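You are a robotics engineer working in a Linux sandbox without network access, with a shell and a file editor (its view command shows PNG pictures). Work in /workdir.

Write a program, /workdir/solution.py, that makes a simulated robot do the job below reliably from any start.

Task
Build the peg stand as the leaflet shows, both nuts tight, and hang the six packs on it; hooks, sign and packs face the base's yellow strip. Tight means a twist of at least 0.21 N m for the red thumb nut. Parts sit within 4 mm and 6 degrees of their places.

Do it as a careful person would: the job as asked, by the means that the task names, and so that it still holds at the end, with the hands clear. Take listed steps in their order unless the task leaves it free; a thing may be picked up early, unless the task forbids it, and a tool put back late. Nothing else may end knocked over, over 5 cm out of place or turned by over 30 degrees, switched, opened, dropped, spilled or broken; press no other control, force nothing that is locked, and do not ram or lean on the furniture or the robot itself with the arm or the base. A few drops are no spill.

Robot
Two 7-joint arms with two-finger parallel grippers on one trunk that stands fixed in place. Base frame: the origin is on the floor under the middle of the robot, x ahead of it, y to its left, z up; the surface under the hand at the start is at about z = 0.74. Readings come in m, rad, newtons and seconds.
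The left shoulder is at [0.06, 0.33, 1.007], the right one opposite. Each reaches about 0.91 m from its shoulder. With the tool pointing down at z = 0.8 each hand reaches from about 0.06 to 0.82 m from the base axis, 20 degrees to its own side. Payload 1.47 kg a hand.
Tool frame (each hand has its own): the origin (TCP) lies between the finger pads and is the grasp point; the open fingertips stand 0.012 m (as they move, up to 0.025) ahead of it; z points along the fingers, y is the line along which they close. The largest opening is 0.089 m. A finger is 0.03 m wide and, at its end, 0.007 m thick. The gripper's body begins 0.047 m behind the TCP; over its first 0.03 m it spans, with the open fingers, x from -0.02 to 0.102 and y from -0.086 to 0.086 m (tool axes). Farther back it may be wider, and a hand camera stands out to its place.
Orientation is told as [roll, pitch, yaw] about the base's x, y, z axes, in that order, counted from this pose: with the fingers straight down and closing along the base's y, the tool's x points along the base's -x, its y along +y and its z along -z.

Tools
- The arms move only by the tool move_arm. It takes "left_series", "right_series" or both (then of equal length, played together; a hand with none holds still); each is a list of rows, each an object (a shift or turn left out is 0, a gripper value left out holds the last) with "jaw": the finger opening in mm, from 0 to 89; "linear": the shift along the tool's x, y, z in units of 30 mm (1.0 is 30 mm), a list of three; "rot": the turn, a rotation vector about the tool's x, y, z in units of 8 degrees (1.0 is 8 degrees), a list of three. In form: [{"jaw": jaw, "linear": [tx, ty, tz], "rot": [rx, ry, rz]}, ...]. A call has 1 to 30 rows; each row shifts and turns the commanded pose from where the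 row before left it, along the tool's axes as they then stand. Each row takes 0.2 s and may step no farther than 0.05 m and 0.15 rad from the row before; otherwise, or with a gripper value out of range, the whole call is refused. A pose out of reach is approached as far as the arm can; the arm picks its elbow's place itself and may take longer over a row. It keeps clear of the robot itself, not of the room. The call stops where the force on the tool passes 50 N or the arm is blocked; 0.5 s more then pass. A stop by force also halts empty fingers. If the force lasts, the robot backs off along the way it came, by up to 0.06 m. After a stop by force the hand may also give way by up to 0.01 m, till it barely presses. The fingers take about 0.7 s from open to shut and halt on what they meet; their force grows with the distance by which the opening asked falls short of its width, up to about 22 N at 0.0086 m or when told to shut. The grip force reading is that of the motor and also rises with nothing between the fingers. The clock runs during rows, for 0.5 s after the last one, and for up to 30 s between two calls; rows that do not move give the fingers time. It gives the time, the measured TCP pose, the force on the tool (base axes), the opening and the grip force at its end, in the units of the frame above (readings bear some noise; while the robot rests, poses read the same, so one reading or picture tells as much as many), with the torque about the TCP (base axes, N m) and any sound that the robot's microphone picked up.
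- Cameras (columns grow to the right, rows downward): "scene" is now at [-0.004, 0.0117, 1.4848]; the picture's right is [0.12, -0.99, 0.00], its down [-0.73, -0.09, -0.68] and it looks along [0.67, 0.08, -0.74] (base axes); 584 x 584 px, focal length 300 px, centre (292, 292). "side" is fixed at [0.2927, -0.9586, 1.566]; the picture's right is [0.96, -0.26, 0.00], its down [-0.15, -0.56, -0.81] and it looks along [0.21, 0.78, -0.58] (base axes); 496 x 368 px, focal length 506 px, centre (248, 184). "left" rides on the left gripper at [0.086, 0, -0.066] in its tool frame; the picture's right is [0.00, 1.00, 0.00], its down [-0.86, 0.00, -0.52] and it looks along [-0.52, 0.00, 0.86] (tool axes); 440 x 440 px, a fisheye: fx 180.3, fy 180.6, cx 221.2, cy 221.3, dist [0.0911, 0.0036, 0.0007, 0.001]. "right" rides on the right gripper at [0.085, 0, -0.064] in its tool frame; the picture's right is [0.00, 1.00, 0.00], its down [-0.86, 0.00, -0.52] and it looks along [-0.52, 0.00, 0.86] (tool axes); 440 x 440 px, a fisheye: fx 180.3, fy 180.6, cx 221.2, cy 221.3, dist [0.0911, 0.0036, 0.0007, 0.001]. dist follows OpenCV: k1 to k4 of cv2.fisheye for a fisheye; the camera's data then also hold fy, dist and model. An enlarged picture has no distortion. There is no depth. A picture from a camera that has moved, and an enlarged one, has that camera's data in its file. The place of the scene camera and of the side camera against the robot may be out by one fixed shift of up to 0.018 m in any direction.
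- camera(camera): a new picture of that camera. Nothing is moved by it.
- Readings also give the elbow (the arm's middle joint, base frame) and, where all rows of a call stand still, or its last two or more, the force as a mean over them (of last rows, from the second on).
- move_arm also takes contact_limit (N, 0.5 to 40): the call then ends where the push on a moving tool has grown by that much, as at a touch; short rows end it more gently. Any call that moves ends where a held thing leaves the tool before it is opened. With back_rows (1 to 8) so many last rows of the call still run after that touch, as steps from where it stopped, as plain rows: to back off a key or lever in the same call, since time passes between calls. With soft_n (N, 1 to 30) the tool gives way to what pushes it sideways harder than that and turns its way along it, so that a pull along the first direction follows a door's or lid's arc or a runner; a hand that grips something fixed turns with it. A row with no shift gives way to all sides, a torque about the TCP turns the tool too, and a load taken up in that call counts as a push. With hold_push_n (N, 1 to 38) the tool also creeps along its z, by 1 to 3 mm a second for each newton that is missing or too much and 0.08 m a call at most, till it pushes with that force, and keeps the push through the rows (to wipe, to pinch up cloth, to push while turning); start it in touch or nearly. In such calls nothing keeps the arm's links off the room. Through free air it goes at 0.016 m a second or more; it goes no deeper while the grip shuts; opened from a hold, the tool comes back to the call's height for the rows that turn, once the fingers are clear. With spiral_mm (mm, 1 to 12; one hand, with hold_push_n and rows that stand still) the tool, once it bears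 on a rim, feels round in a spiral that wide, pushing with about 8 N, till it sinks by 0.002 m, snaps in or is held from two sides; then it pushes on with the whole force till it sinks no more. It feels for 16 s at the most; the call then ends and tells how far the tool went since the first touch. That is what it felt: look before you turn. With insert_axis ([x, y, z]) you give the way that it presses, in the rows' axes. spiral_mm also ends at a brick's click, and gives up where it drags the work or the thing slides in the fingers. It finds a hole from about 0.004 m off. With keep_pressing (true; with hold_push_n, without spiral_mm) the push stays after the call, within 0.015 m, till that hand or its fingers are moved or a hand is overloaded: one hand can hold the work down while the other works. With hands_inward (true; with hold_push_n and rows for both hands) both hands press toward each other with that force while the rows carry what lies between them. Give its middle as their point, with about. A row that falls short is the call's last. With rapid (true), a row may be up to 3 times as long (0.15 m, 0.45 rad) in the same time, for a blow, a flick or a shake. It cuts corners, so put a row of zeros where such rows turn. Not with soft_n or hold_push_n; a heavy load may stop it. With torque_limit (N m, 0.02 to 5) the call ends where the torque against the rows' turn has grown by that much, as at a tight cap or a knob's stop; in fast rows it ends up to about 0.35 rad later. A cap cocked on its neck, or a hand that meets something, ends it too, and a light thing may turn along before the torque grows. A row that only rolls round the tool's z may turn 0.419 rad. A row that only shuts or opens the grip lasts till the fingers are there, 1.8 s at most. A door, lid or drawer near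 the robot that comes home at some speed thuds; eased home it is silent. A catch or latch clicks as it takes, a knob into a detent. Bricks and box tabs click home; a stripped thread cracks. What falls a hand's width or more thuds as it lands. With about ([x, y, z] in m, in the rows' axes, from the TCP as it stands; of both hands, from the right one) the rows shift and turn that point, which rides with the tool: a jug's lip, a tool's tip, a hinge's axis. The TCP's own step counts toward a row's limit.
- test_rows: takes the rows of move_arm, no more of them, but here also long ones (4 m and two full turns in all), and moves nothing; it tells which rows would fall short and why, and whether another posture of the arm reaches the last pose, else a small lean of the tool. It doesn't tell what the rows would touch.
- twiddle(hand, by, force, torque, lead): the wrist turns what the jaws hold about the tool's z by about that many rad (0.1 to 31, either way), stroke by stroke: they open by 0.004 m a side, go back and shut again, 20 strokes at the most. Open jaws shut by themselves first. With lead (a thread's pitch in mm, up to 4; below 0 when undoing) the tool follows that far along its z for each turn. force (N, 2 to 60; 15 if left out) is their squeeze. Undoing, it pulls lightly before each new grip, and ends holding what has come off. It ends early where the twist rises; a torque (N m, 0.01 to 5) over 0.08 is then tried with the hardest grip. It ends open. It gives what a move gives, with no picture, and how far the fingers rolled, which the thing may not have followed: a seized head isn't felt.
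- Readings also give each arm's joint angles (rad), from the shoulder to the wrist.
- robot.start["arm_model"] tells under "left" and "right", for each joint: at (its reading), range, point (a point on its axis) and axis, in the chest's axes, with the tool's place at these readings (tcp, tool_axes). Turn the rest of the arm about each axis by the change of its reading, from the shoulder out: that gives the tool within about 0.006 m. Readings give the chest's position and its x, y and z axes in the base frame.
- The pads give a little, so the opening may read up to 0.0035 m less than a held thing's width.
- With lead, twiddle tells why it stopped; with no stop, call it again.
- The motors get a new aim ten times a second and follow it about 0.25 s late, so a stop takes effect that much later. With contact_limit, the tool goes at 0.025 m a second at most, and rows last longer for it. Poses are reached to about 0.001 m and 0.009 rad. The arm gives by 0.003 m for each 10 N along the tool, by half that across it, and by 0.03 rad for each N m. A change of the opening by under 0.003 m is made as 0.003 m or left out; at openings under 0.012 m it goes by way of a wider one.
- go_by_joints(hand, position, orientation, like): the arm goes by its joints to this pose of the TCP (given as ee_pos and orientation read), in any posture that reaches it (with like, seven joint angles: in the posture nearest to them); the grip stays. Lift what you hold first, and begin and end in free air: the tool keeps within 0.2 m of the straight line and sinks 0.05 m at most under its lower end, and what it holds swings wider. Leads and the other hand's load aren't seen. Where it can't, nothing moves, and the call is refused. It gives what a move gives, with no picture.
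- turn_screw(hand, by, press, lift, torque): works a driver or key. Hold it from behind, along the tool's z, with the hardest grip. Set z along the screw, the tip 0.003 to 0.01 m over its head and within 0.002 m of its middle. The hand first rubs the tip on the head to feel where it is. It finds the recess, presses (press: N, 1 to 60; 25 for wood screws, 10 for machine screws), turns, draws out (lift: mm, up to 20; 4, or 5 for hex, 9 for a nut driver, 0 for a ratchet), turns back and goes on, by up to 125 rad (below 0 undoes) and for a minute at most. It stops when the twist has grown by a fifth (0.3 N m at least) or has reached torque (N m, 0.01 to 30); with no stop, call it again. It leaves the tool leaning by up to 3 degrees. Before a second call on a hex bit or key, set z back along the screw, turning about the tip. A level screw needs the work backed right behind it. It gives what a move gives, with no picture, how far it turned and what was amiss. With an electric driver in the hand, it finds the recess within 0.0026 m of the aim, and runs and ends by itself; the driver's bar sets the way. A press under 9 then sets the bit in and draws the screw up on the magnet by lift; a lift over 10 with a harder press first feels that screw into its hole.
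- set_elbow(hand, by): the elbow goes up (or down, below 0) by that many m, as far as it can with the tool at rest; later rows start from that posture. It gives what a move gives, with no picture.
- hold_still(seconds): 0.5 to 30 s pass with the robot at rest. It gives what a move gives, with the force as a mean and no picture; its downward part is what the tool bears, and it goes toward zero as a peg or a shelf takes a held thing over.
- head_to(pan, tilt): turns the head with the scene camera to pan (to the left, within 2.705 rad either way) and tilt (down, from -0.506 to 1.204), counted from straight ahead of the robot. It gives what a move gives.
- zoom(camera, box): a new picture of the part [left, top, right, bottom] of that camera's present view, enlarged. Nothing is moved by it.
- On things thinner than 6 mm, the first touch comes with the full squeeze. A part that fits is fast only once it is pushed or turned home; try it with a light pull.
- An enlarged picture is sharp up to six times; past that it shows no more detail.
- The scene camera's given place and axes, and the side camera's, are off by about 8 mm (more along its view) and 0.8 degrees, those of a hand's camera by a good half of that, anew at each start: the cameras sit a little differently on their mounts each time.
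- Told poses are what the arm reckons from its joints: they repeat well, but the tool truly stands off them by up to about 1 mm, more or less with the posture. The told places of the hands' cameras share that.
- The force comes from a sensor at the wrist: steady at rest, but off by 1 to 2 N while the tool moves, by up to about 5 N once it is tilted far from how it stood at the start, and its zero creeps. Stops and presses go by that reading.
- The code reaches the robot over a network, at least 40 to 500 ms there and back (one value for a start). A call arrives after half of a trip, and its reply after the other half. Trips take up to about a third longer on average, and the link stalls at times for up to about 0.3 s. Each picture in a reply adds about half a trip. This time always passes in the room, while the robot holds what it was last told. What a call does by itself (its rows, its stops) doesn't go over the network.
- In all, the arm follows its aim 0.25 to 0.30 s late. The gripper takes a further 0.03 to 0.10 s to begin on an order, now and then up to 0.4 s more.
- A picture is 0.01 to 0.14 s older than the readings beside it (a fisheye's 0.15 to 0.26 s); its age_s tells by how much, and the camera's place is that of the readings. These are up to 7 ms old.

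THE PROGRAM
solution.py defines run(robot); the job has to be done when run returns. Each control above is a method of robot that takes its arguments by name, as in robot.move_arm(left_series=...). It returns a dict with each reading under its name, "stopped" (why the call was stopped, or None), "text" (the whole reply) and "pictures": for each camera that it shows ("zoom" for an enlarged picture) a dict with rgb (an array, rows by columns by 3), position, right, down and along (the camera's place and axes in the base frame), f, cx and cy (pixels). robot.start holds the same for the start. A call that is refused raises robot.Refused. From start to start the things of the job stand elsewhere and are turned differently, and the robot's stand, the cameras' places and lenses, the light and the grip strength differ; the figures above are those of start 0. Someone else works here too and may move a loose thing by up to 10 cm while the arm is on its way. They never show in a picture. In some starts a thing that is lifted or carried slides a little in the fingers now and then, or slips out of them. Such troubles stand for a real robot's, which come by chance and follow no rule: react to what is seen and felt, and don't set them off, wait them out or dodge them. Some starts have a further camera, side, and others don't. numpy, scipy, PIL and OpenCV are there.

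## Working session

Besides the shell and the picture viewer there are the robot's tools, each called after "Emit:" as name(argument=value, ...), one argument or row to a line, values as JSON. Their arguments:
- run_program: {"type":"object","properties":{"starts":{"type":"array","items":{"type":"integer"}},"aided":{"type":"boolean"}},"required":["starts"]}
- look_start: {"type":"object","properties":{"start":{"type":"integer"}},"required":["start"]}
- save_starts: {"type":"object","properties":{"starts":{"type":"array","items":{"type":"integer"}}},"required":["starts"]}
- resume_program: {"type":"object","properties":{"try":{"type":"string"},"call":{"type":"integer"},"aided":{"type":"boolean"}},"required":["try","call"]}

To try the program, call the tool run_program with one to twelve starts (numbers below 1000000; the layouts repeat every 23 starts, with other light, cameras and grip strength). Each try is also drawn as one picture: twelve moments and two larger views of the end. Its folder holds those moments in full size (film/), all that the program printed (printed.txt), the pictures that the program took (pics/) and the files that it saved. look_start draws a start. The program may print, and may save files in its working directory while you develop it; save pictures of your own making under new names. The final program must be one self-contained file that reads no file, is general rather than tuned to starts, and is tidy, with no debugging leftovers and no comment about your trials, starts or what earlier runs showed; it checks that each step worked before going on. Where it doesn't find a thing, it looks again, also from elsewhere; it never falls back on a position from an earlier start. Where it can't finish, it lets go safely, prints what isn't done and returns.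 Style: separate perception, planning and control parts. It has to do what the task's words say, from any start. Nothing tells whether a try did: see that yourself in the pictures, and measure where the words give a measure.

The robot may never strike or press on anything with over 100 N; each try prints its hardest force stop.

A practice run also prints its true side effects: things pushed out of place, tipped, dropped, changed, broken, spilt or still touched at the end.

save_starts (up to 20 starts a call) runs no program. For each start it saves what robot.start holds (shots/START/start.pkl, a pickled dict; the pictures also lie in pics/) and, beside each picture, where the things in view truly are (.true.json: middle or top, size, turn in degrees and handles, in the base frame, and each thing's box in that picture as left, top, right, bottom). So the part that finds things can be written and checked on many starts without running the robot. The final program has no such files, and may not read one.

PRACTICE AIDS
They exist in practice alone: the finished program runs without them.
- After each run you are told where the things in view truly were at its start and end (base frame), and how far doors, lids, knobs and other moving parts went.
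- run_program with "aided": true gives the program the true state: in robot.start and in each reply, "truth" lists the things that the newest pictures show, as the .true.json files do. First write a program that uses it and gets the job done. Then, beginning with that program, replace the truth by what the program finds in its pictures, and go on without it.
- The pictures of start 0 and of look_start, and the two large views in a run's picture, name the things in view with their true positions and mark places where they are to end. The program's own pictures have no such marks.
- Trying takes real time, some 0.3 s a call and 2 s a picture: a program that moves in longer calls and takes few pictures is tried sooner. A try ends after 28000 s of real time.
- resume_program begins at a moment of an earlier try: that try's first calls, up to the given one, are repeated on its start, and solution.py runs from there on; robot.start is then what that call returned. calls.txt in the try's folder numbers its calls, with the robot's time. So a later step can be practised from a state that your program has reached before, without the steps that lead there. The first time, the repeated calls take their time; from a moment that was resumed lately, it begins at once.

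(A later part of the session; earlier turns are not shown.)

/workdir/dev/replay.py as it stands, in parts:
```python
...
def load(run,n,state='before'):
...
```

```bash
cd /workdir && python3 - <<'E'
import pickle,numpy as np,glob
np.set_printoptions(precision=3,suppress=True,linewidth=200)
d=pickle.load(open('shots/0/start.pkl','rb'))
for h in ('left','right'):
    m=d['arm_model'][h]
    print(h,{k:np.array(v,float).round(3).tolist() for k,v in m.items() if k!='range'})
for f in sorted(glob.glob('runs/017*/o*_*.pkl')):
    r=pickle.load(open(f,'rb'))['before']['readings']; print(f[14:17],f[-13:-9],np.round(r['left_joint angles'],1),np.round(r['left_elbow'],2),np.round(r['right_joint angles'],1),np.round(r['right_elbow'],2))
E
```

```text
left {'at': [0.685, -0.275, -0.245, 2.028, -0.067, 1.381, -2.68], 'point': [[0.06, 0.33, 0.0], [0.06, 0.33, 0.0], [-0.002, 0.38, 0.282], [0.044, 0.359, 0.296], [0.361, 0.208, 0.307], [0.361, 0.208, 0.307], [0.429, 0.174, 0.21]], 'axis': [[0.0, 0.0, -1.0], [0.633, 0.774, 0.0], [0.21, -0.172, -0.962], [0.433, 0.899, -0.066], [-0.879, 0.437, 0.189], [0.445, 0.895, -0.0], [0.0, 0.0, 1.0]], 'slides': [0.0, 0.0, 0.0, 0.0, 0.0, 0.0, 0.0], 'tcp': [0.429, 0.174, 0.06], 'tool_axes': [[-1.0, 0.0, 0.0], [0.0, 1.0, -0.0], [0.0, -0.0, -1.0]]}
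right {'at': [1.381, -0.629, -0.769, 2.061, -0.421, 1.563, -2.422], 'point': [[0.06, -0.33, 0.0], [0.06, -0.33, 0.0], [0.027, -0.499, 0.237], [0.069, -0.476, 0.259], [0.348, -0.274, 0.327], [0.348, -0.274, 0.327], [0.405, -0.224, 0.23]], 'axis': [[0.0, 0.0, 1.0], [-0.982, 0.189, 0.0], [-0.111, -0.578, 0.809], [-0.599, 0.688, 0.409], [0.752, 0.659, -0.008], [-0.659, 0.752, 0.0], [-0.0, 0.0, -1.0]], 'slides': [0.0, 0.0, 0.0, 0.0, 0.0, 0.0, 0.0], 'tcp': [0.405, -0.224, 0.08], 'tool_axes': [[-1.0, -0.0, 0.0], [-0.0, 1.0, 0.0], [-0.0, 0.0, -1.0]]}
231 st_s [ 0.1 -0.6 -0.6  2.2 -0.3  1.5 -2.2] [-0.05  0.37  1.28] [-2.5  0.9  2.3  2.1 -0.6  1.7 -1.8] [-0.07 -0.49  1.22]
231 cali [ 0.6 -0.8 -0.8  2.1 -0.6  1.6  2.1] [-0.07  0.47  1.23] [-1.8 -0.8  0.8  2.2  0.5  1.6  1.1] [ 0.13 -0.17  1.25]
232 st_s [-0.1 -0.5 -0.4  2.2 -0.2  1.4 -2.2] [-0.04  0.34  1.29] [ 0.5 -0.7 -0.8  2.2 -0.5  1.6 -1.9] [-0.07 -0.45  1.25]
232 cali [ 0.5 -0.7 -0.8  2.2 -0.5  1.6  2.1] [-0.07  0.44  1.25] [ 1.6  0.7 -2.5  2.2  0.4  1.5  1.3] [ 0.09 -0.18  1.26]
233 st_s [ 0.1 -0.6 -0.6  2.2 -0.3  1.5 -2.1] [-0.06  0.37  1.28] [ 0.8 -1.  -0.9  2.1 -0.7  1.7 -1.7] [-0.07 -0.52  1.2 ]
234 st_s [ 0.5 -0.8 -0.8  2.1 -0.5  1.6 -1.9] [-0.07  0.45  1.24] [ 0.7 -0.9 -0.8  2.1 -0.6  1.7 -1.8] [-0.07 -0.48  1.22]
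234 cali [ 1.6  0.7 -2.4  2.2  0.4  1.5  1.2] [0.1  0.18 1.26] [ 1.5  0.7 -2.4  2.2  0.5  1.6  1.3] [ 0.11 -0.17  1.26]
235 st_s [ 0.2 -0.6 -0.6  2.2 -0.3  1.5 -2.1] [-0.06  0.38  1.28] [ 0.7 -0.9 -0.8  2.1 -0.6  1.7 -1.8] [-0.07 -0.49  1.22]
235 cali [ 0.6 -0.8 -0.8  2.1 -0.5  1.6  2.2] [-0.07  0.46  1.24] [ 1.4  0.7 -2.4  2.1  0.5  1.6  1.3] [ 0.12 -0.18  1.26]
236 st_s [ 0.1 -0.6 -0.6  2.2 -0.3  1.5 -2.1] [-0.06  0.37  1.28] [ 0.7 -0.9 -0.8  2.1 -0.6  1.6 -1.8] [-0.07 -0.48  1.23]
236 cali [ 0.6 -0.8 -0.8  2.1 -0.6  1.6  2.1] [-0.07  0.48  1.23] [ 1.4  0.7 -2.4  2.2  0.5  1.6  1.2] [ 0.12 -0.17  1.25]
237 st_s [-0.2 -0.5 -0.3  2.2 -0.1  1.4 -2.3] [-0.03  0.33  1.29] [ 0.7 -0.9 -0.8  2.1 -0.6  1.6 -1.8] [-0.07 -0.48  1.22]
237 cali [ 0.4 -0.7 -0.7  2.2 -0.4  1.5  2.1] [-0.07  0.42  1.26] [ 1.3  0.8 -2.3  2.2  0.5  1.6  1. ] [ 0.14 -0.16  1.24]
238 st_s [ 0.4 -0.7 -0.7  2.2 -0.4  1.5 -2. ] [-0.07  0.43  1.26] [ 0.8 -1.  -0.9  2.1 -0.7  1.8 -1.7] [-0.06 -0.53  1.19]
239 st_s [ 0.1 -0.6 -0.6  2.2 -0.3  1.5 -2.2] [-0.05  0.37  1.28] [ 0.4 -0.7 -0.7  2.2 -0.4  1.5 -2. ] [-0.07 -0.43  1.26]
239 cali [ 0.5 -0.8 -0.8  2.2 -0.5  1.6  2.1] [-0.07  0.45  1.24] [ 1.8  0.6 -2.6  2.2  0.3  1.5  1.5] [ 0.06 -0.21  1.28]
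240 st_s [ 0.1 -0.6 -0.6  2.2 -0.3  1.5 -2.2] [-0.06  0.37  1.28] [ 0.7 -0.9 -0.8  2.1 -0.6  1.6 -1.8] [-0.07 -0.48  1.23]
240 cali [ 0.6 -0.8 -0.8  2.1 -0.6  1.6  2.1] [-0.07  0.47  1.23] [ 1.4  0.8 -2.4  2.1  0.5  1.6  1.1] [ 0.13 -0.17  1.25]
241 st_s [ 0.1 -0.6 -0.6  2.2 -0.3  1.5 -2.2] [-0.05  0.37  1.28] [-0.8 -0.5  0.2  2.2  0.1  1.4  2. ] [ 0.01 -0.26  1.29]
241 cali [ 0.6 -0.8 -0.8  2.1 -0.6  1.6  2.1] [-0.07  0.47  1.23] [-0.  -0.5 -0.5  2.2 -0.2  1.4  1.8] [-0.05 -0.35  1.28]
242 st_s [ 0.1 -0.6 -0.6  2.2 -0.3  1.5 -2.1] [-0.06  0.37  1.28] [-2.4  0.9  2.3  2.1 -0.6  1.7 -1.8] [-0.07 -0.5   1.22]
242 cali [ 0.6 -0.8 -0.8  2.1 -0.6  1.6  2.1] [-0.07  0.48  1.23] [-1.8 -0.8  0.8  2.1  0.5  1.6  1.1] [ 0.14 -0.16  1.24]
```

```bash
cd /workdir && ls && wc -l src/*.py dev/*.py && cat build.sh
```

```text
build.sh
dev
mk.sh
mont.py
pics
runs
shots
solution.py
src
start0
   274 src/a_geometry.py
   250 src/b_parts.py
   345 src/c_vision.py
   158 src/d_world.py
   149 src/e_observer.py
   354 src/f_planning.py
   146 src/g_control.py
   269 src/h_job.py
    22 dev/col.py
    86 dev/dimfit.py
    38 dev/e1.py
    54 dev/e10.py
    61 dev/e11.py
    42 dev/e2.py
    41 dev/e3.py
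    36 dev/e4.py
    30 dev/e5.py
    23 dev/e6.py
    39 dev/e7.py
    26 dev/e8.py
    34 dev/e9.py
    17 dev/env.py
    19 dev/fake.py
    20 dev/m1.py
    33 dev/m2.py
    15 dev/m3.py
    40 dev/m4.py
    13 dev/m5.py
    12 dev/m6.py
    23 dev/maps.py
    42 dev/replay.py
    92 dev/spy.py
    25 dev/t1.py
     7 dev/t2.py
    24 dev/t3.py
    19 dev/viz.py
     3 dev/x_prep.py
    90 dev/xlib.py
    68 dev/ylib.py
  3039 total
#!/bin/bash
# ./build.sh final | dev | <experiment file>
cd /workdir; cat src/*.py > solution.py
if [ "$1" != final ]; then cat dev/spy.py >> solution.py; [ "$1" != dev ] && cat "$1" >> solution.py; fi
python3 -m py_compile solution.py && rm -rf __pycache__; wc -l solution.py
```

```bash
cd /workdir && cat src/a_geometry.py src/b_parts.py
```

```text
"""Builds the peg stand from its leaflet and hangs the six packs on it.

Layout: geometry and part models, perception, planning, control, and the job itself.
Part frames: x to the right as seen from the front, y to the back, z up.
"""
import collections
import functools
import itertools
import math

import cv2
import numpy as np
from scipy.spatial.transform import Rotation

# ---------------------------------------------------------------------------
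# Geometry
# ---------------------------------------------------------------------------

MM = 0.001
DEG = math.pi / 180
EX, EY, EZ = np.eye(3)
FINGERS_DOWN = np.diag([-1.0, 1.0, -1.0])


def unit(v):
    return np.asarray(v, float) / np.linalg.norm(v)


def turn(rotvec):
    return Rotation.from_rotvec(rotvec).as_matrix()


def rotvec(matrix):
    return Rotation.from_matrix(matrix[:3, :3]).as_rotvec()


def frame(position=(0, 0, 0), axes=None):
    pose = np.eye(4)
    pose[:3, 3] = position
    if axes is not None:
        pose[:3, :3] = axes
    return pose


def flat(x, y, z, yaw=0.0):
    return frame((x, y, z), turn(yaw * EZ))


def mm(x=0.0, y=0.0, z=0.0):
    return frame((x * MM, y * MM, z * MM))


def spin(axis, angle):
    return frame(axes=turn(np.asarray(axis, float) * angle))


def inverse(pose):
    return frame(-pose[:3, :3].T @ pose[:3, 3], pose[:3, :3].T)


def apply(pose, points):
    return np.asarray(points, float) @ pose[:3, :3].T + pose[:3, 3]


def moved(poses, offset):
    """The poses shifted by an offset in base axes."""
    poses = np.array(poses)
    poses[..., :3, 3] += offset
    return poses


def raised(pose, height):
    return moved(pose, height * EZ)


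def nudged(pose, twist):
    """The pose shifted and turned by a twist in its own axes."""
    return pose @ frame(twist[:3], turn(twist[3:]))


def twist_between(a, b):
    step = inverse(a) @ b
    return np.r_[step[:3, 3], rotvec(step)]


def gap(a, b):
    """Distance and angle between two poses."""
    twist = twist_between(a, b)
    return np.linalg.norm(twist[:3]), np.linalg.norm(twist[3:])


def blend(a, b, share):
    return frame(a[:3, 3] + share * (b[:3, 3] - a[:3, 3]),
                 a[:3, :3] @ turn(share * twist_between(a, b)[3:]))


def yaw_of(pose):
    return math.atan2(pose[1, 0], pose[0, 0])


def lean_of(pose):
    return math.acos(np.clip(pose[2, 2], -1, 1))


def wrap(angle):
    return (angle + math.pi) % (2 * math.pi) - math.pi


def tool_axes(yaw=0.0, pitch=0.0, roll=0.0):
    """Fingers down at this yaw; a positive pitch points them away from the hand camera's side."""
    return turn(yaw * EZ) @ turn(-pitch * EY) @ turn(roll * EX) @ FINGERS_DOWN


def separation(poses, boxes, bodies, far=0.03):
    """For each pose, how far the boxes that it carries stay from the bodies (at most `far`)."""
    poses = np.reshape(poses, (-1, 4, 4))
    least = np.full(len(poses), far)
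    if not bodies:
        return least
    axes_b = np.concatenate([np.broadcast_to(b.pose[:3, :3], (len(b.shape.solids), 3, 3)) for b in bodies])
    centre_b = np.concatenate([apply(b.pose, b.shape.solids.mean(1)) for b in bodies])
    half_b = np.concatenate([np.ptp(b.shape.solids, axis=1) / 2 for b in bodies])
    extent_b = np.einsum('mij,mj->mi', np.abs(axes_b), half_b)
    half_a = np.ptp(boxes, axis=1) / 2
    for first in range(0, len(poses), 500):
        axes_a = poses[first:first + 500, :3, :3]
        centre_a = np.einsum('pij,kj->pki', axes_a, boxes.mean(1)) + poses[first:first + 500, None, :3, 3]
        extent_a = np.einsum('pij,kj->pki', np.abs(axes_a), half_a) + far
        near = np.flatnonzero(np.all((centre_b - extent_b < (centre_a + extent_a).max((0, 1)))
                                     & (centre_b + extent_b > (centre_a - extent_a).min((0, 1))), 1))
        p, k, m = np.nonzero(np.all(np.abs(centre_a[:, :, None] - centre_b[near])
                                    < extent_a[:, :, None] + extent_b[near], -1))
        m = near[m]
        between = np.einsum('nij,ni->nj', axes_a[p], centre_b[m] - centre_a[p, k])
        sides_b = np.einsum('nij,nik->nkj', axes_a[p], axes_b[m])
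        crossed = np.cross(np.eye(3)[:, None], sides_b[:, None]).reshape(-1, 9, 3)
        lines = np.concatenate([np.broadcast_to(np.eye(3), sides_b.shape), sides_b, crossed], 1)
        length = np.linalg.norm(lines, axis=2)
        apart = (np.abs(lines @ between[..., None]) - np.abs(lines) @ half_a[k, :, None]
                 - np.abs(lines @ sides_b.swapaxes(1, 2)) @ half_b[m, :, None])[..., 0]
        np.minimum.at(least, first + p, np.where(length > 0.01, apart / (length + 1e-9), -1.0).max(1))
    return least


Mark = collections.namedtuple('Mark', 'colour point weight face other_face')


class Shape:
    """A thing's solid boxes, points on its edges and coloured marks. Given in mm, kept in m."""

    def __init__(self, kind, colour=None, folds=1, pitch=2.0):
        self.kind, self.colour, self.folds, self.pitch = kind, colour, folds, pitch
        self.points = np.zeros((0, 3))
        self.tangents = np.zeros((0, 3))
        self.radii = np.zeros(0)
        self.solids = np.zeros((0, 2, 3))
        self.marks = []
        self.rests, self.leans, self.grips = [np.eye(4)], [], []

    def middle(self):
        return (self.solids[:, 0].min(0) + self.solids[:, 1].max(0)) / 2

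    def radius(self):
        return np.linalg.norm(self.solids[:, 1].max(0) - self.middle)

    def corners(self):
        picks = np.array(list(itertools.product((0, 1), repeat=3)))
        return self.solids[:, picks, range(3)].reshape(-1, 3)

    def _add(self, points, tangents, radii=0.0):
        self.points = np.vstack([self.points, points * MM])
        self.tangents = np.vstack([self.tangents, np.broadcast_to(tangents, points.shape)])
        self.radii = np.r_[self.radii, np.broadcast_to(radii, len(points)) * MM]

    def line(self, a, b, radius=0.0):
        a, b = np.array(a, float), np.array(b, float)
        length = np.linalg.norm(b - a)
        if length > 4.3:
            count = int(np.clip(length / self.pitch + 0.3, 2, 40))
            along = np.linspace(1.2 / length, 1 - 1.2 / length, count)
            self._add(a + along[:, None] * (b - a), unit(b - a), radius)

    def rectangle(self, xs, ys, z):
        corners = [(xs[i], ys[j], z) for i, j in ((0, 0), (1, 0), (1, 1), (0, 1), (0, 0))]
        for a, b in zip(corners, corners[1:]):
            self.line(a, b)

    def rod(self, a, b, radius):
        for side in (-radius, radius):
            self.line(a, b, side)

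    def circle(self, centre, axis, radius, count=24):
        u = unit(np.cross(axis, EX if abs(axis[0]) < 0.9 else EY))
        v = np.cross(unit(axis), u)
        angle = np.arange(count)[:, None] * 2 * math.pi / count
        self._add(centre + radius * (np.cos(angle) * u + np.sin(angle) * v),
                  np.cos(angle) * v - np.sin(angle) * u)

    def solid(self, xs, ys, zs):
        self.solids = np.vstack([self.solids, [np.sort([xs, ys, zs]).T * MM]])

    def box(self, xs, ys, zs, foot=True):
        self.solid(xs, ys, zs)
        for z in zs if foot else zs[1:]:
            self.rectangle(xs, ys, z)
        for x, y in itertools.product(xs, ys):
            self.line((x, y, zs[0]), (x, y, zs[1]))

    def mark(self, colour, points, weight=1.0, face=(0, 0, 0), other_face=(0, 0, 0)):
        """Points that show a colour (or, with a negative weight, do not).

        With faces given they count only where just one of the two is turned to the camera.
        """
        points = np.reshape(list(points), (-1, 3))
        self.marks += [Mark(colour, p * MM, weight / len(points), face, other_face) for p in points]

    def paint(self, colour, xs, ys, zs, weight=1.0, halo=4.0):
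        """Marks a box as coloured, and the space just beyond its silhouette as not."""
        spans = np.array([xs, ys, zs], float)
        inner = [np.linspace(a + 2, b - 2, int(np.clip((b - a) / 20 + 1.5, 2, 6))) if b - a > 6
                 else [(a + b) / 2] for a, b in spans]
        self.mark(colour, itertools.product(*inner), weight)
        for i, j in itertools.combinations(range(3), 2) if halo else ():
            for a, b in itertools.product((-1, 1), repeat=2):
                places = list(inner)
                places[i], places[j] = [spans[i, max(a, 0)] + a * halo], [spans[j, max(b, 0)] + b * halo]
                self.mark(colour, itertools.product(*places), -weight * len(inner[3 - i - j]) / 20,
                          a * np.eye(3)[i], b * np.eye(3)[j])

    def lying(self, *turns):
        """Its poses when it lies turned like this on a level surface, over the origin."""
        return [moved(pose, -np.r_[apply(pose, self.middle)[:2], apply(pose, self.corners())[:, 2].min()])
                for pose in turns]

    def include(self, other, offset):
        """Adds another shape at an offset (m)."""
        self.points = np.vstack([self.points, other.points + offset])
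        self.tangents = np.vstack([self.tangents, other.tangents])
        self.radii = np.r_[self.radii, other.radii]
        self.solids = np.vstack([self.solids, other.solids + offset])
        self.marks += [mark._replace(point=mark.point + offset) for mark in other.marks]

    def twins(self, pose):
        """The poses in which it looks the same as in this one."""
        if self.folds > 4 and lean_of(pose) > 8 * DEG:
            pose = pose @ spin(EZ, math.atan2(pose[2, 1], pose[2, 0]))
        return np.array([pose @ spin(EZ, 2 * math.pi * k / self.folds) for k in range(self.folds)])


class Body:
    """A shape at a pose in the base frame; `slot` is its place in the stand once it is mounted."""

    def __init__(self, shape, pose=None):
        self.shape, self.kind, self.pose, self.slot = shape, shape.kind, pose, None

    def at(self, pose):
        return Body(self.shape, pose)

    @property
    def position(self):
        return self.pose[:3, 3]

    @property
    def middle(self):
        return apply(self.pose, self.shape.middle)

    @property
    def corners(self):
        return apply(self.pose, self.shape.corners())

    def clearance(self, bodies, far=0.03):
        return separation(self.pose, self.shape.solids, bodies, far)[0]


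# ---------------------------------------------------------------------------
# Models of the parts, the fixtures and the hand (mm)
# ---------------------------------------------------------------------------

TABLE_Z = 0.74
UP = np.eye(4)
COLOURS = ('green', 'pink', 'blue')
STUD_X, HOOK_X, PACK_Y = (-130, 130), (-80, 0, 80), (-27, -51.7)
FRAME_Y, SOCKET_FLOOR, POST_TOP, BAR_TOP, RAIL_TOP, STUD_TIP = 40, 10, 155, 171, 179, 191
PACK_HOLE, ROD_Z = 94, -14
TRAY_PLACES = list(itertools.product((-45, 45), (-65, 0, 65)))


def fingertip(opening):
    """How far the fingertips stand ahead of the TCP (mm) at an opening (mm)."""
    return math.sqrt(52 ** 2 - (opening / 2 - 10) ** 2) - 26.8


@functools.lru_cache(None)
def hand_shape(opening, pad=0.0, whole=True):
    """The gripper in its tool frame, grown by `pad` except round the fingers; fingers alone unless `whole`."""
    shape, inner, tip = Shape('hand'), opening / 2, fingertip(opening)
    for side in (-1, 1):
        shape.solid((-15, 15), (side * inner, side * (inner + 7)), (tip - 10, tip))
        shape.solid((-15, 15), (side * inner, side * (inner + 14)), (tip - 40, tip - 10))
        shape.solid((-15, 15), (side * (inner + 3), side * (inner + 18)), (tip - 55, tip - 40))
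        shape.solid((-8, 8), (side * (inner + 10), side * (inner + 32 + pad)), (-47, tip - 45))
        shape.solid((-8, 8), (side * 20, side * (min(inner + 50, 88) + pad)), (-80, tip - 58))
    body = (((-24, 24), 52, (-80, -47)), ((-38, 38), 52, (-150, -80)), ((-58, -30), 20, (-140, -85)),
            ((-46, 46), 46, (-290, -150)), ((38, 80), 8, (-130, -85)), ((75, 110), 14, (-98, -62)))
    for xs, y, zs in body if whole else body[:1]:
        shape.solid((xs[0] - pad, xs[1] + pad), (-y - pad, y + pad), (zs[0] - pad, zs[1] + pad))
    return shape


def block(kind, xs, ys, zs):
    shape = Shape(kind)
    shape.solid(xs, ys, zs)
    return shape


Grip = collections.namedtuple('Grip', 'pose width opening squeeze cost')


def add_grips(shape, point, across, width, gap, pitches, overlaps, offsets=(0,), squeeze=0.0, cost=0.0):
    """Grips that close along `across` on a point, the fingers pitched about that line (mm, degrees).

    The fingertips pass the point by an overlap, and the pads' middles lie beside it by an offset.
    """
    for side, pitch, overlap, offset in itertools.product((1, -1), pitches, overlaps, offsets):
        z = turn(across * pitch * DEG) @ -EZ
        x = np.cross(across, z)
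        position = point - z * (fingertip(width) - overlap) + x * offset
        pose = frame(position * MM, np.column_stack([side * x, side * across, z]))
        if separation(pose, hand_shape(width + 1).solids, [Body(shape, UP)])[0] > -0.2 * MM:
            weakness = abs(offset) / 20 + (max(overlaps) - overlap) / 12
            shape.grips.append(Grip(pose, width, width + 2 * gap, squeeze, cost + weakness))


def base_shape():
    shape = Shape('base', 'black')
    shape.box((-150, 150), (-70, 70), (0, SOCKET_FLOOR), foot=False)
    shape.rectangle((-130, 130), (-64, -46), 10.5)
    for x in STUD_X:
        shape.box((x - 12.1, x + 12.1), (FRAME_Y - 12.1, FRAME_Y + 12.1), (SOCKET_FLOOR, 44), foot=False)
        shape.rectangle((x - 8.35, x + 8.35), (FRAME_Y - 8.35, FRAME_Y + 8.35), 44)
    shape.paint('black', (-150, 150), (-70, 70), (5, 10))
    shape.paint('yellow', (-130, 130), (-63, -47), (10, 11), 0.5, halo=0)
    for x, across in itertools.product(STUD_X, (EX, EY)):
        add_grips(shape, (x, FRAME_Y, 32), across, 24.2, 9, range(-45, 46, 15), (12,))
    return shape


def post_shape():
    shape = Shape('post', 'white', folds=4)
    shape.box((-8, 8), (-8, 8), (0, 145))
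    shape.rod((0, 0, 145), (0, 0, 180), 2.9)
    shape.solid((-2.2, 2.2), (-2.2, 2.2), (145, 181))
    shape.paint('white', (-8, 8), (-8, 8), (0, 145))
    shape.rests = shape.lying(UP, spin(EY, 90 * DEG))
    add_grips(shape, (0, 0, 128), EY, 16.1, 11, range(0, 51, 10), (12,))
    add_grips(shape, (0, 0, 110), EY, 16.1, 11, (60, 70), (1, -1), (0,), cost=0.5)
    return shape


def bar_shape():
    shape = Shape('bar', 'white', folds=2)
    shape.box((-145, 145), (-10, 10), (0, 16))
    for x in STUD_X:
        shape.circle((x, 0, 16), EZ, 3.75)
    for x, side in itertools.product(HOOK_X, (-1, 1)):
        shape.box((x + side * 10.7, x + side * 14.3), (-12.4, 12.4), (0, 15.9))
    shape.paint('white', (-145, 145), (-10, 10), (0, 16), halo=5)
    shape.rests = shape.lying(UP, spin(EX, 90 * DEG))
    for pitch, overlap in ((0, 6.3), (10, 3.8), (20, 1.4)):
        add_grips(shape, (0, 0, 8), EY, 24.7, 8, {pitch, -pitch}, (overlap,), cost=pitch / 25)
    return shape


def sign_shape():
    shape = Shape('sign', 'yellow')
    shape.box((-145, 145), (-10, 10), (4, 8))
    shape.box((-85, 85), (-1.5, 1.5), (8, 53), foot=False)
    for side in (-1, 1):
        shape.circle((side * 130, 0, 8), EZ, 3.85)
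        shape.box((side * 115, side * 145), (-10, 10), (0, 4))
    shape.paint('yellow', (-145, 145), (-10, 10), (3, 8))
    shape.paint('yellow', (-85, 85), (-1.5, 1.5), (44, 53), 0.6)
    tag = list(itertools.product((39, 48, 57, 66, 74), (0,), (20, 40)))
    shape.mark('red', tag, 0.4, face=-EY)
    shape.mark('yellow', tag + [(-x, y, z) for x, y, z in tag], 0.4, face=EY)
    shape.rests = shape.lying(UP, spin(EX, 100.7 * DEG), spin(EX, -100.7 * DEG))
    add_grips(shape, (0, 0, 28), EY, 2.9, 12, range(-30, 31, 10), (12,))
    return shape


def hook_shape():
    shape = Shape('hook', 'steel', pitch=1.5)
    shape.box((-10, 10), (-13.2, 13.2), (0, 2), foot=False)
    shape.box((-10, 10), (-13.2, -10.6), (-17, 0))
    shape.box((-10, 10), (10.6, 13.2), (-12, 0))
    shape.rod((0, -13.2, ROD_Z), (0, -63, ROD_Z), 2)
    shape.rod((0, -63, ROD_Z), (0, -73, -9), 2)
    shape.solid((-1.6, 1.6), (-65, -13.2), (ROD_Z - 1.6, ROD_Z + 1.6))
    shape.solid((-1.6, 1.6), (-74.5, -68), (-12, -8))
    shape.rests = shape.lying(spin(EX, -12 * DEG), spin(EY, 90 * DEG), spin(EY, -90 * DEG), spin(EY, 180 * DEG))
    add_grips(shape, (0, 0, -3), EY, 26.4, 8, range(-40, 41, 10), (5,))
    return shape


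def nut_shape():
    shape = Shape('nut', 'red', folds=16)
    for z, radius in ((5, 13.6), (16, 13.6), (0, 7), (16, 3.2), (0, 3.2)):
        shape.circle((0, 0, z), EZ, radius, int(10 + 2.2 * radius))
    for a, b in ((9.5, 9.5), (13, 3), (3, 13)):
        shape.solid((-a, a), (-b, b), (5, 16))
    shape.solid((-4.8, 4.8), (-4.8, 4.8), (0, 5))
    for way in (turn(k * 45 * DEG * EZ) @ EX for k in range(8)):
        shape.mark('red', [11 * way + 7 * EZ, 11 * way + 14 * EZ])
        shape.mark('red', [6 * way + 16 * EZ], face=EZ)
        shape.mark('red', [5 * way], -1, face=-EZ)
        shape.mark('red', [16.5 * way + 18 * EZ], -1, way, EZ)
        shape.mark('red', [16.5 * way + 3 * EZ], -1, way, -EZ)
    shape.rests = shape.lying(UP, spin(EY, 90 * DEG), spin(EY, 180 * DEG))
    shape.leans = shape.lying(*(spin(EY, lean * DEG) for lean in (22, 40, 58, 122, 140, 158)))
    add_grips(shape, (0, 0, 10.5), EY, 28.1, 7, (0,), (7.5,))
    add_grips(shape, (0, 0, 10.5), EY, 28.1, 6, range(0, 106, 15), (7, 4), (0, -5, 5, -10, 10), cost=0.2)
    add_grips(shape, (0, 0, 7.5), EY, 28.1, 6, (120, 135, 150, 180), (4,), (0, -5, 5, -10, 10), cost=0.5)
    return shape


def pack_shape(colour):
    shape = Shape('pack', colour, pitch=3)
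    shape.box((-28, 28), (-11, 11), (0, 77))
    shape.box((-28, 28), (-1.5, 1.5), (77, 108), foot=False)
    for y in (-1.5, 1.5):
        shape.circle((0, y, PACK_HOLE), EY, 5.5)
    shape.paint(colour, (-28, 28), (-1.5, 1.5), (72, 108))
    shape.mark(colour, itertools.product((-24, -16, 16, 24), (-11,), (40, 52, 72)), 0.7, face=-EY)
    shape.mark('white', itertools.product((-23, 23), (-11,), (6, 22)), 0.2, face=-EY)
    shape.mark('white', itertools.product((-24, 24), (11,), (10, 30, 50, 68)), 0.9, face=EY)
    shape.rests = shape.lying(UP, *(spin(axis, side * 90 * DEG) for axis in (EX, EY) for side in (-1, 1)))
    add_grips(shape, (0, 0.5, 75), EX, 55.1, 6, (-25, -15, 0, 8, 15, 25, 35), (9,), squeeze=52.6)
    return shape


def board_shape():
    shape = Shape('board', 'wood', pitch=4)
    shape.box((-95, 95), (-150, 110), (0, 12), foot=False)
    shape.box((-90, 90), (-10, 10), (12, 43), foot=False)
    for x in (-45, 45):
        shape.box((x - 14.5, x + 14.5), (65.5, 94.5), (12, 34), foot=False)
    shape.paint('wood', (-95, 95), (-150, 110), (0, 12))
    return shape


def tray_shape():
    shape = Shape('tray', 'wood', folds=2, pitch=4)
    shape.solid((-93, 93), (-98, 98), (0, 4))
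    for side in (-1, 1):
        shape.box((side * 88, side * 93), (-98, 98), (0, 25), foot=False)
        shape.box((-93, 93), (side * 93, side * 98), (0, 25), foot=False)
        for along in np.linspace(-85, 85, 6):
            for x, y, face in ((side * 91, along, side * EX), (along, side * 96, side * EY)):
                shape.mark('wood', [(x, y, 19)], 1 / 24)
                shape.mark('wood', [(x, y, 29) + 6 * face], -1 / 24, face, EZ)
                shape.mark('wood', [(x, y, -4) + 6 * face], -1 / 24, face, -EZ)
    shape.mark('goods', [(x + side * 16, y, 90) for x, y in TRAY_PLACES for side in (-1, 1)], 0.6)
    return shape


def leaflet_shape():
    shape = Shape('leaflet', 'white', pitch=8)
    shape.box((-211, 211), (0, 4), (0, 300))
    shape.paint('white', (-211, 211), (0, 4), (0, 300), halo=6)
    shape.mark('black', itertools.product((33, 169), (0,), (28, 40, 52)), 0.3)
    shape.rests = [spin(EX, -30 * DEG)]
    return shape


SHAPES = {shape.kind: shape for shape in (
    base_shape(), post_shape(), bar_shape(), sign_shape(), hook_shape(), nut_shape(),
    board_shape(), tray_shape(), leaflet_shape())}
PACKS = {colour: pack_shape(colour) for colour in COLOURS}
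TABLE = Body(block('table', (-500, 2000), (-2000, 2000), (-200, 0)), flat(0, 0, TABLE_Z))


class Slot:
    """A part's place in the stand.

    `pose` is given in the base's frame. `hosts` are the slots that carry it, and `seat` is their joint
    shape in this slot's frame. `entry` is the way in, `mouth` the height (mm) at which the part could
    first touch, and `foci` are the points (mm) to look at, all in the slot's frame.
    """

    def __init__(self, name, shape, place, hosts=(), mouth=0.0, foci=((0, 0, 0),), entry=None):
        self.name, self.shape, self.pose, self.hosts = name, shape, mm(*place), hosts
        self.mouth, self.foci = mouth * MM, np.array(foci) * MM
        self.entry = [mm(z=mouth + 10)] if entry is None else entry
        self.seat = Shape('seat')
        for host in hosts:
            self.seat.include(host.shape, host.pose[:3, 3] - self.pose[:3, 3])


def leaflet_steps():
    """The slots in the leaflet's order."""
    sides = ('left', 'right')
    base = Slot('base', SHAPES['base'], (0, 0, 0))
    posts = [Slot(f'{side} post', SHAPES['post'], (x, FRAME_Y, SOCKET_FLOOR), [base], 34, [(0, 0, 35)])
             for side, x in zip(sides, STUD_X)]
    bar = Slot('cross bar', SHAPES['bar'], (0, FRAME_Y, POST_TOP), posts, STUD_TIP - POST_TOP,
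               [(x, 0, 40) for x in STUD_X])
    hooks = [Slot(f'hook for the {colour} packs', SHAPES['hook'], (x, FRAME_Y, BAR_TOP), [bar], 17, [(0, -10, 5)])
             for colour, x in zip(COLOURS, HOOK_X)]
    sign = Slot('sign', SHAPES['sign'], (0, FRAME_Y, BAR_TOP), posts, STUD_TIP - BAR_TOP,
                [(x, 0, 22) for x in STUD_X])
    nuts = [Slot(f'{side} nut', SHAPES['nut'], (x, FRAME_Y, RAIL_TOP), [post], STUD_TIP - RAIL_TOP, [(0, 0, 15)])
            for side, x, post in zip(sides, STUD_X, posts)]
    packs = []
    for (row, y), (colour, x, hook) in itertools.product(zip(('rear', 'front'), PACK_Y), zip(COLOURS, HOOK_X, hooks)):
        hole_z = ROD_Z - 3.5
        way = ((-95, -30), (-86, -9), (-73, -9), (-63, ROD_Z), (y, ROD_Z))
        packs.append(Slot(f'{row} {colour} pack', PACKS[colour], (x, FRAME_Y + y, BAR_TOP + hole_z - PACK_HOLE), [hook],
                          foci=[(0, -70 - y, PACK_HOLE)], entry=[mm(0, a - y, b - hole_z) for a, b in way]))
    return [base, *posts, bar, *hooks, sign, *nuts, *packs]


STEPS = leaflet_steps()
```

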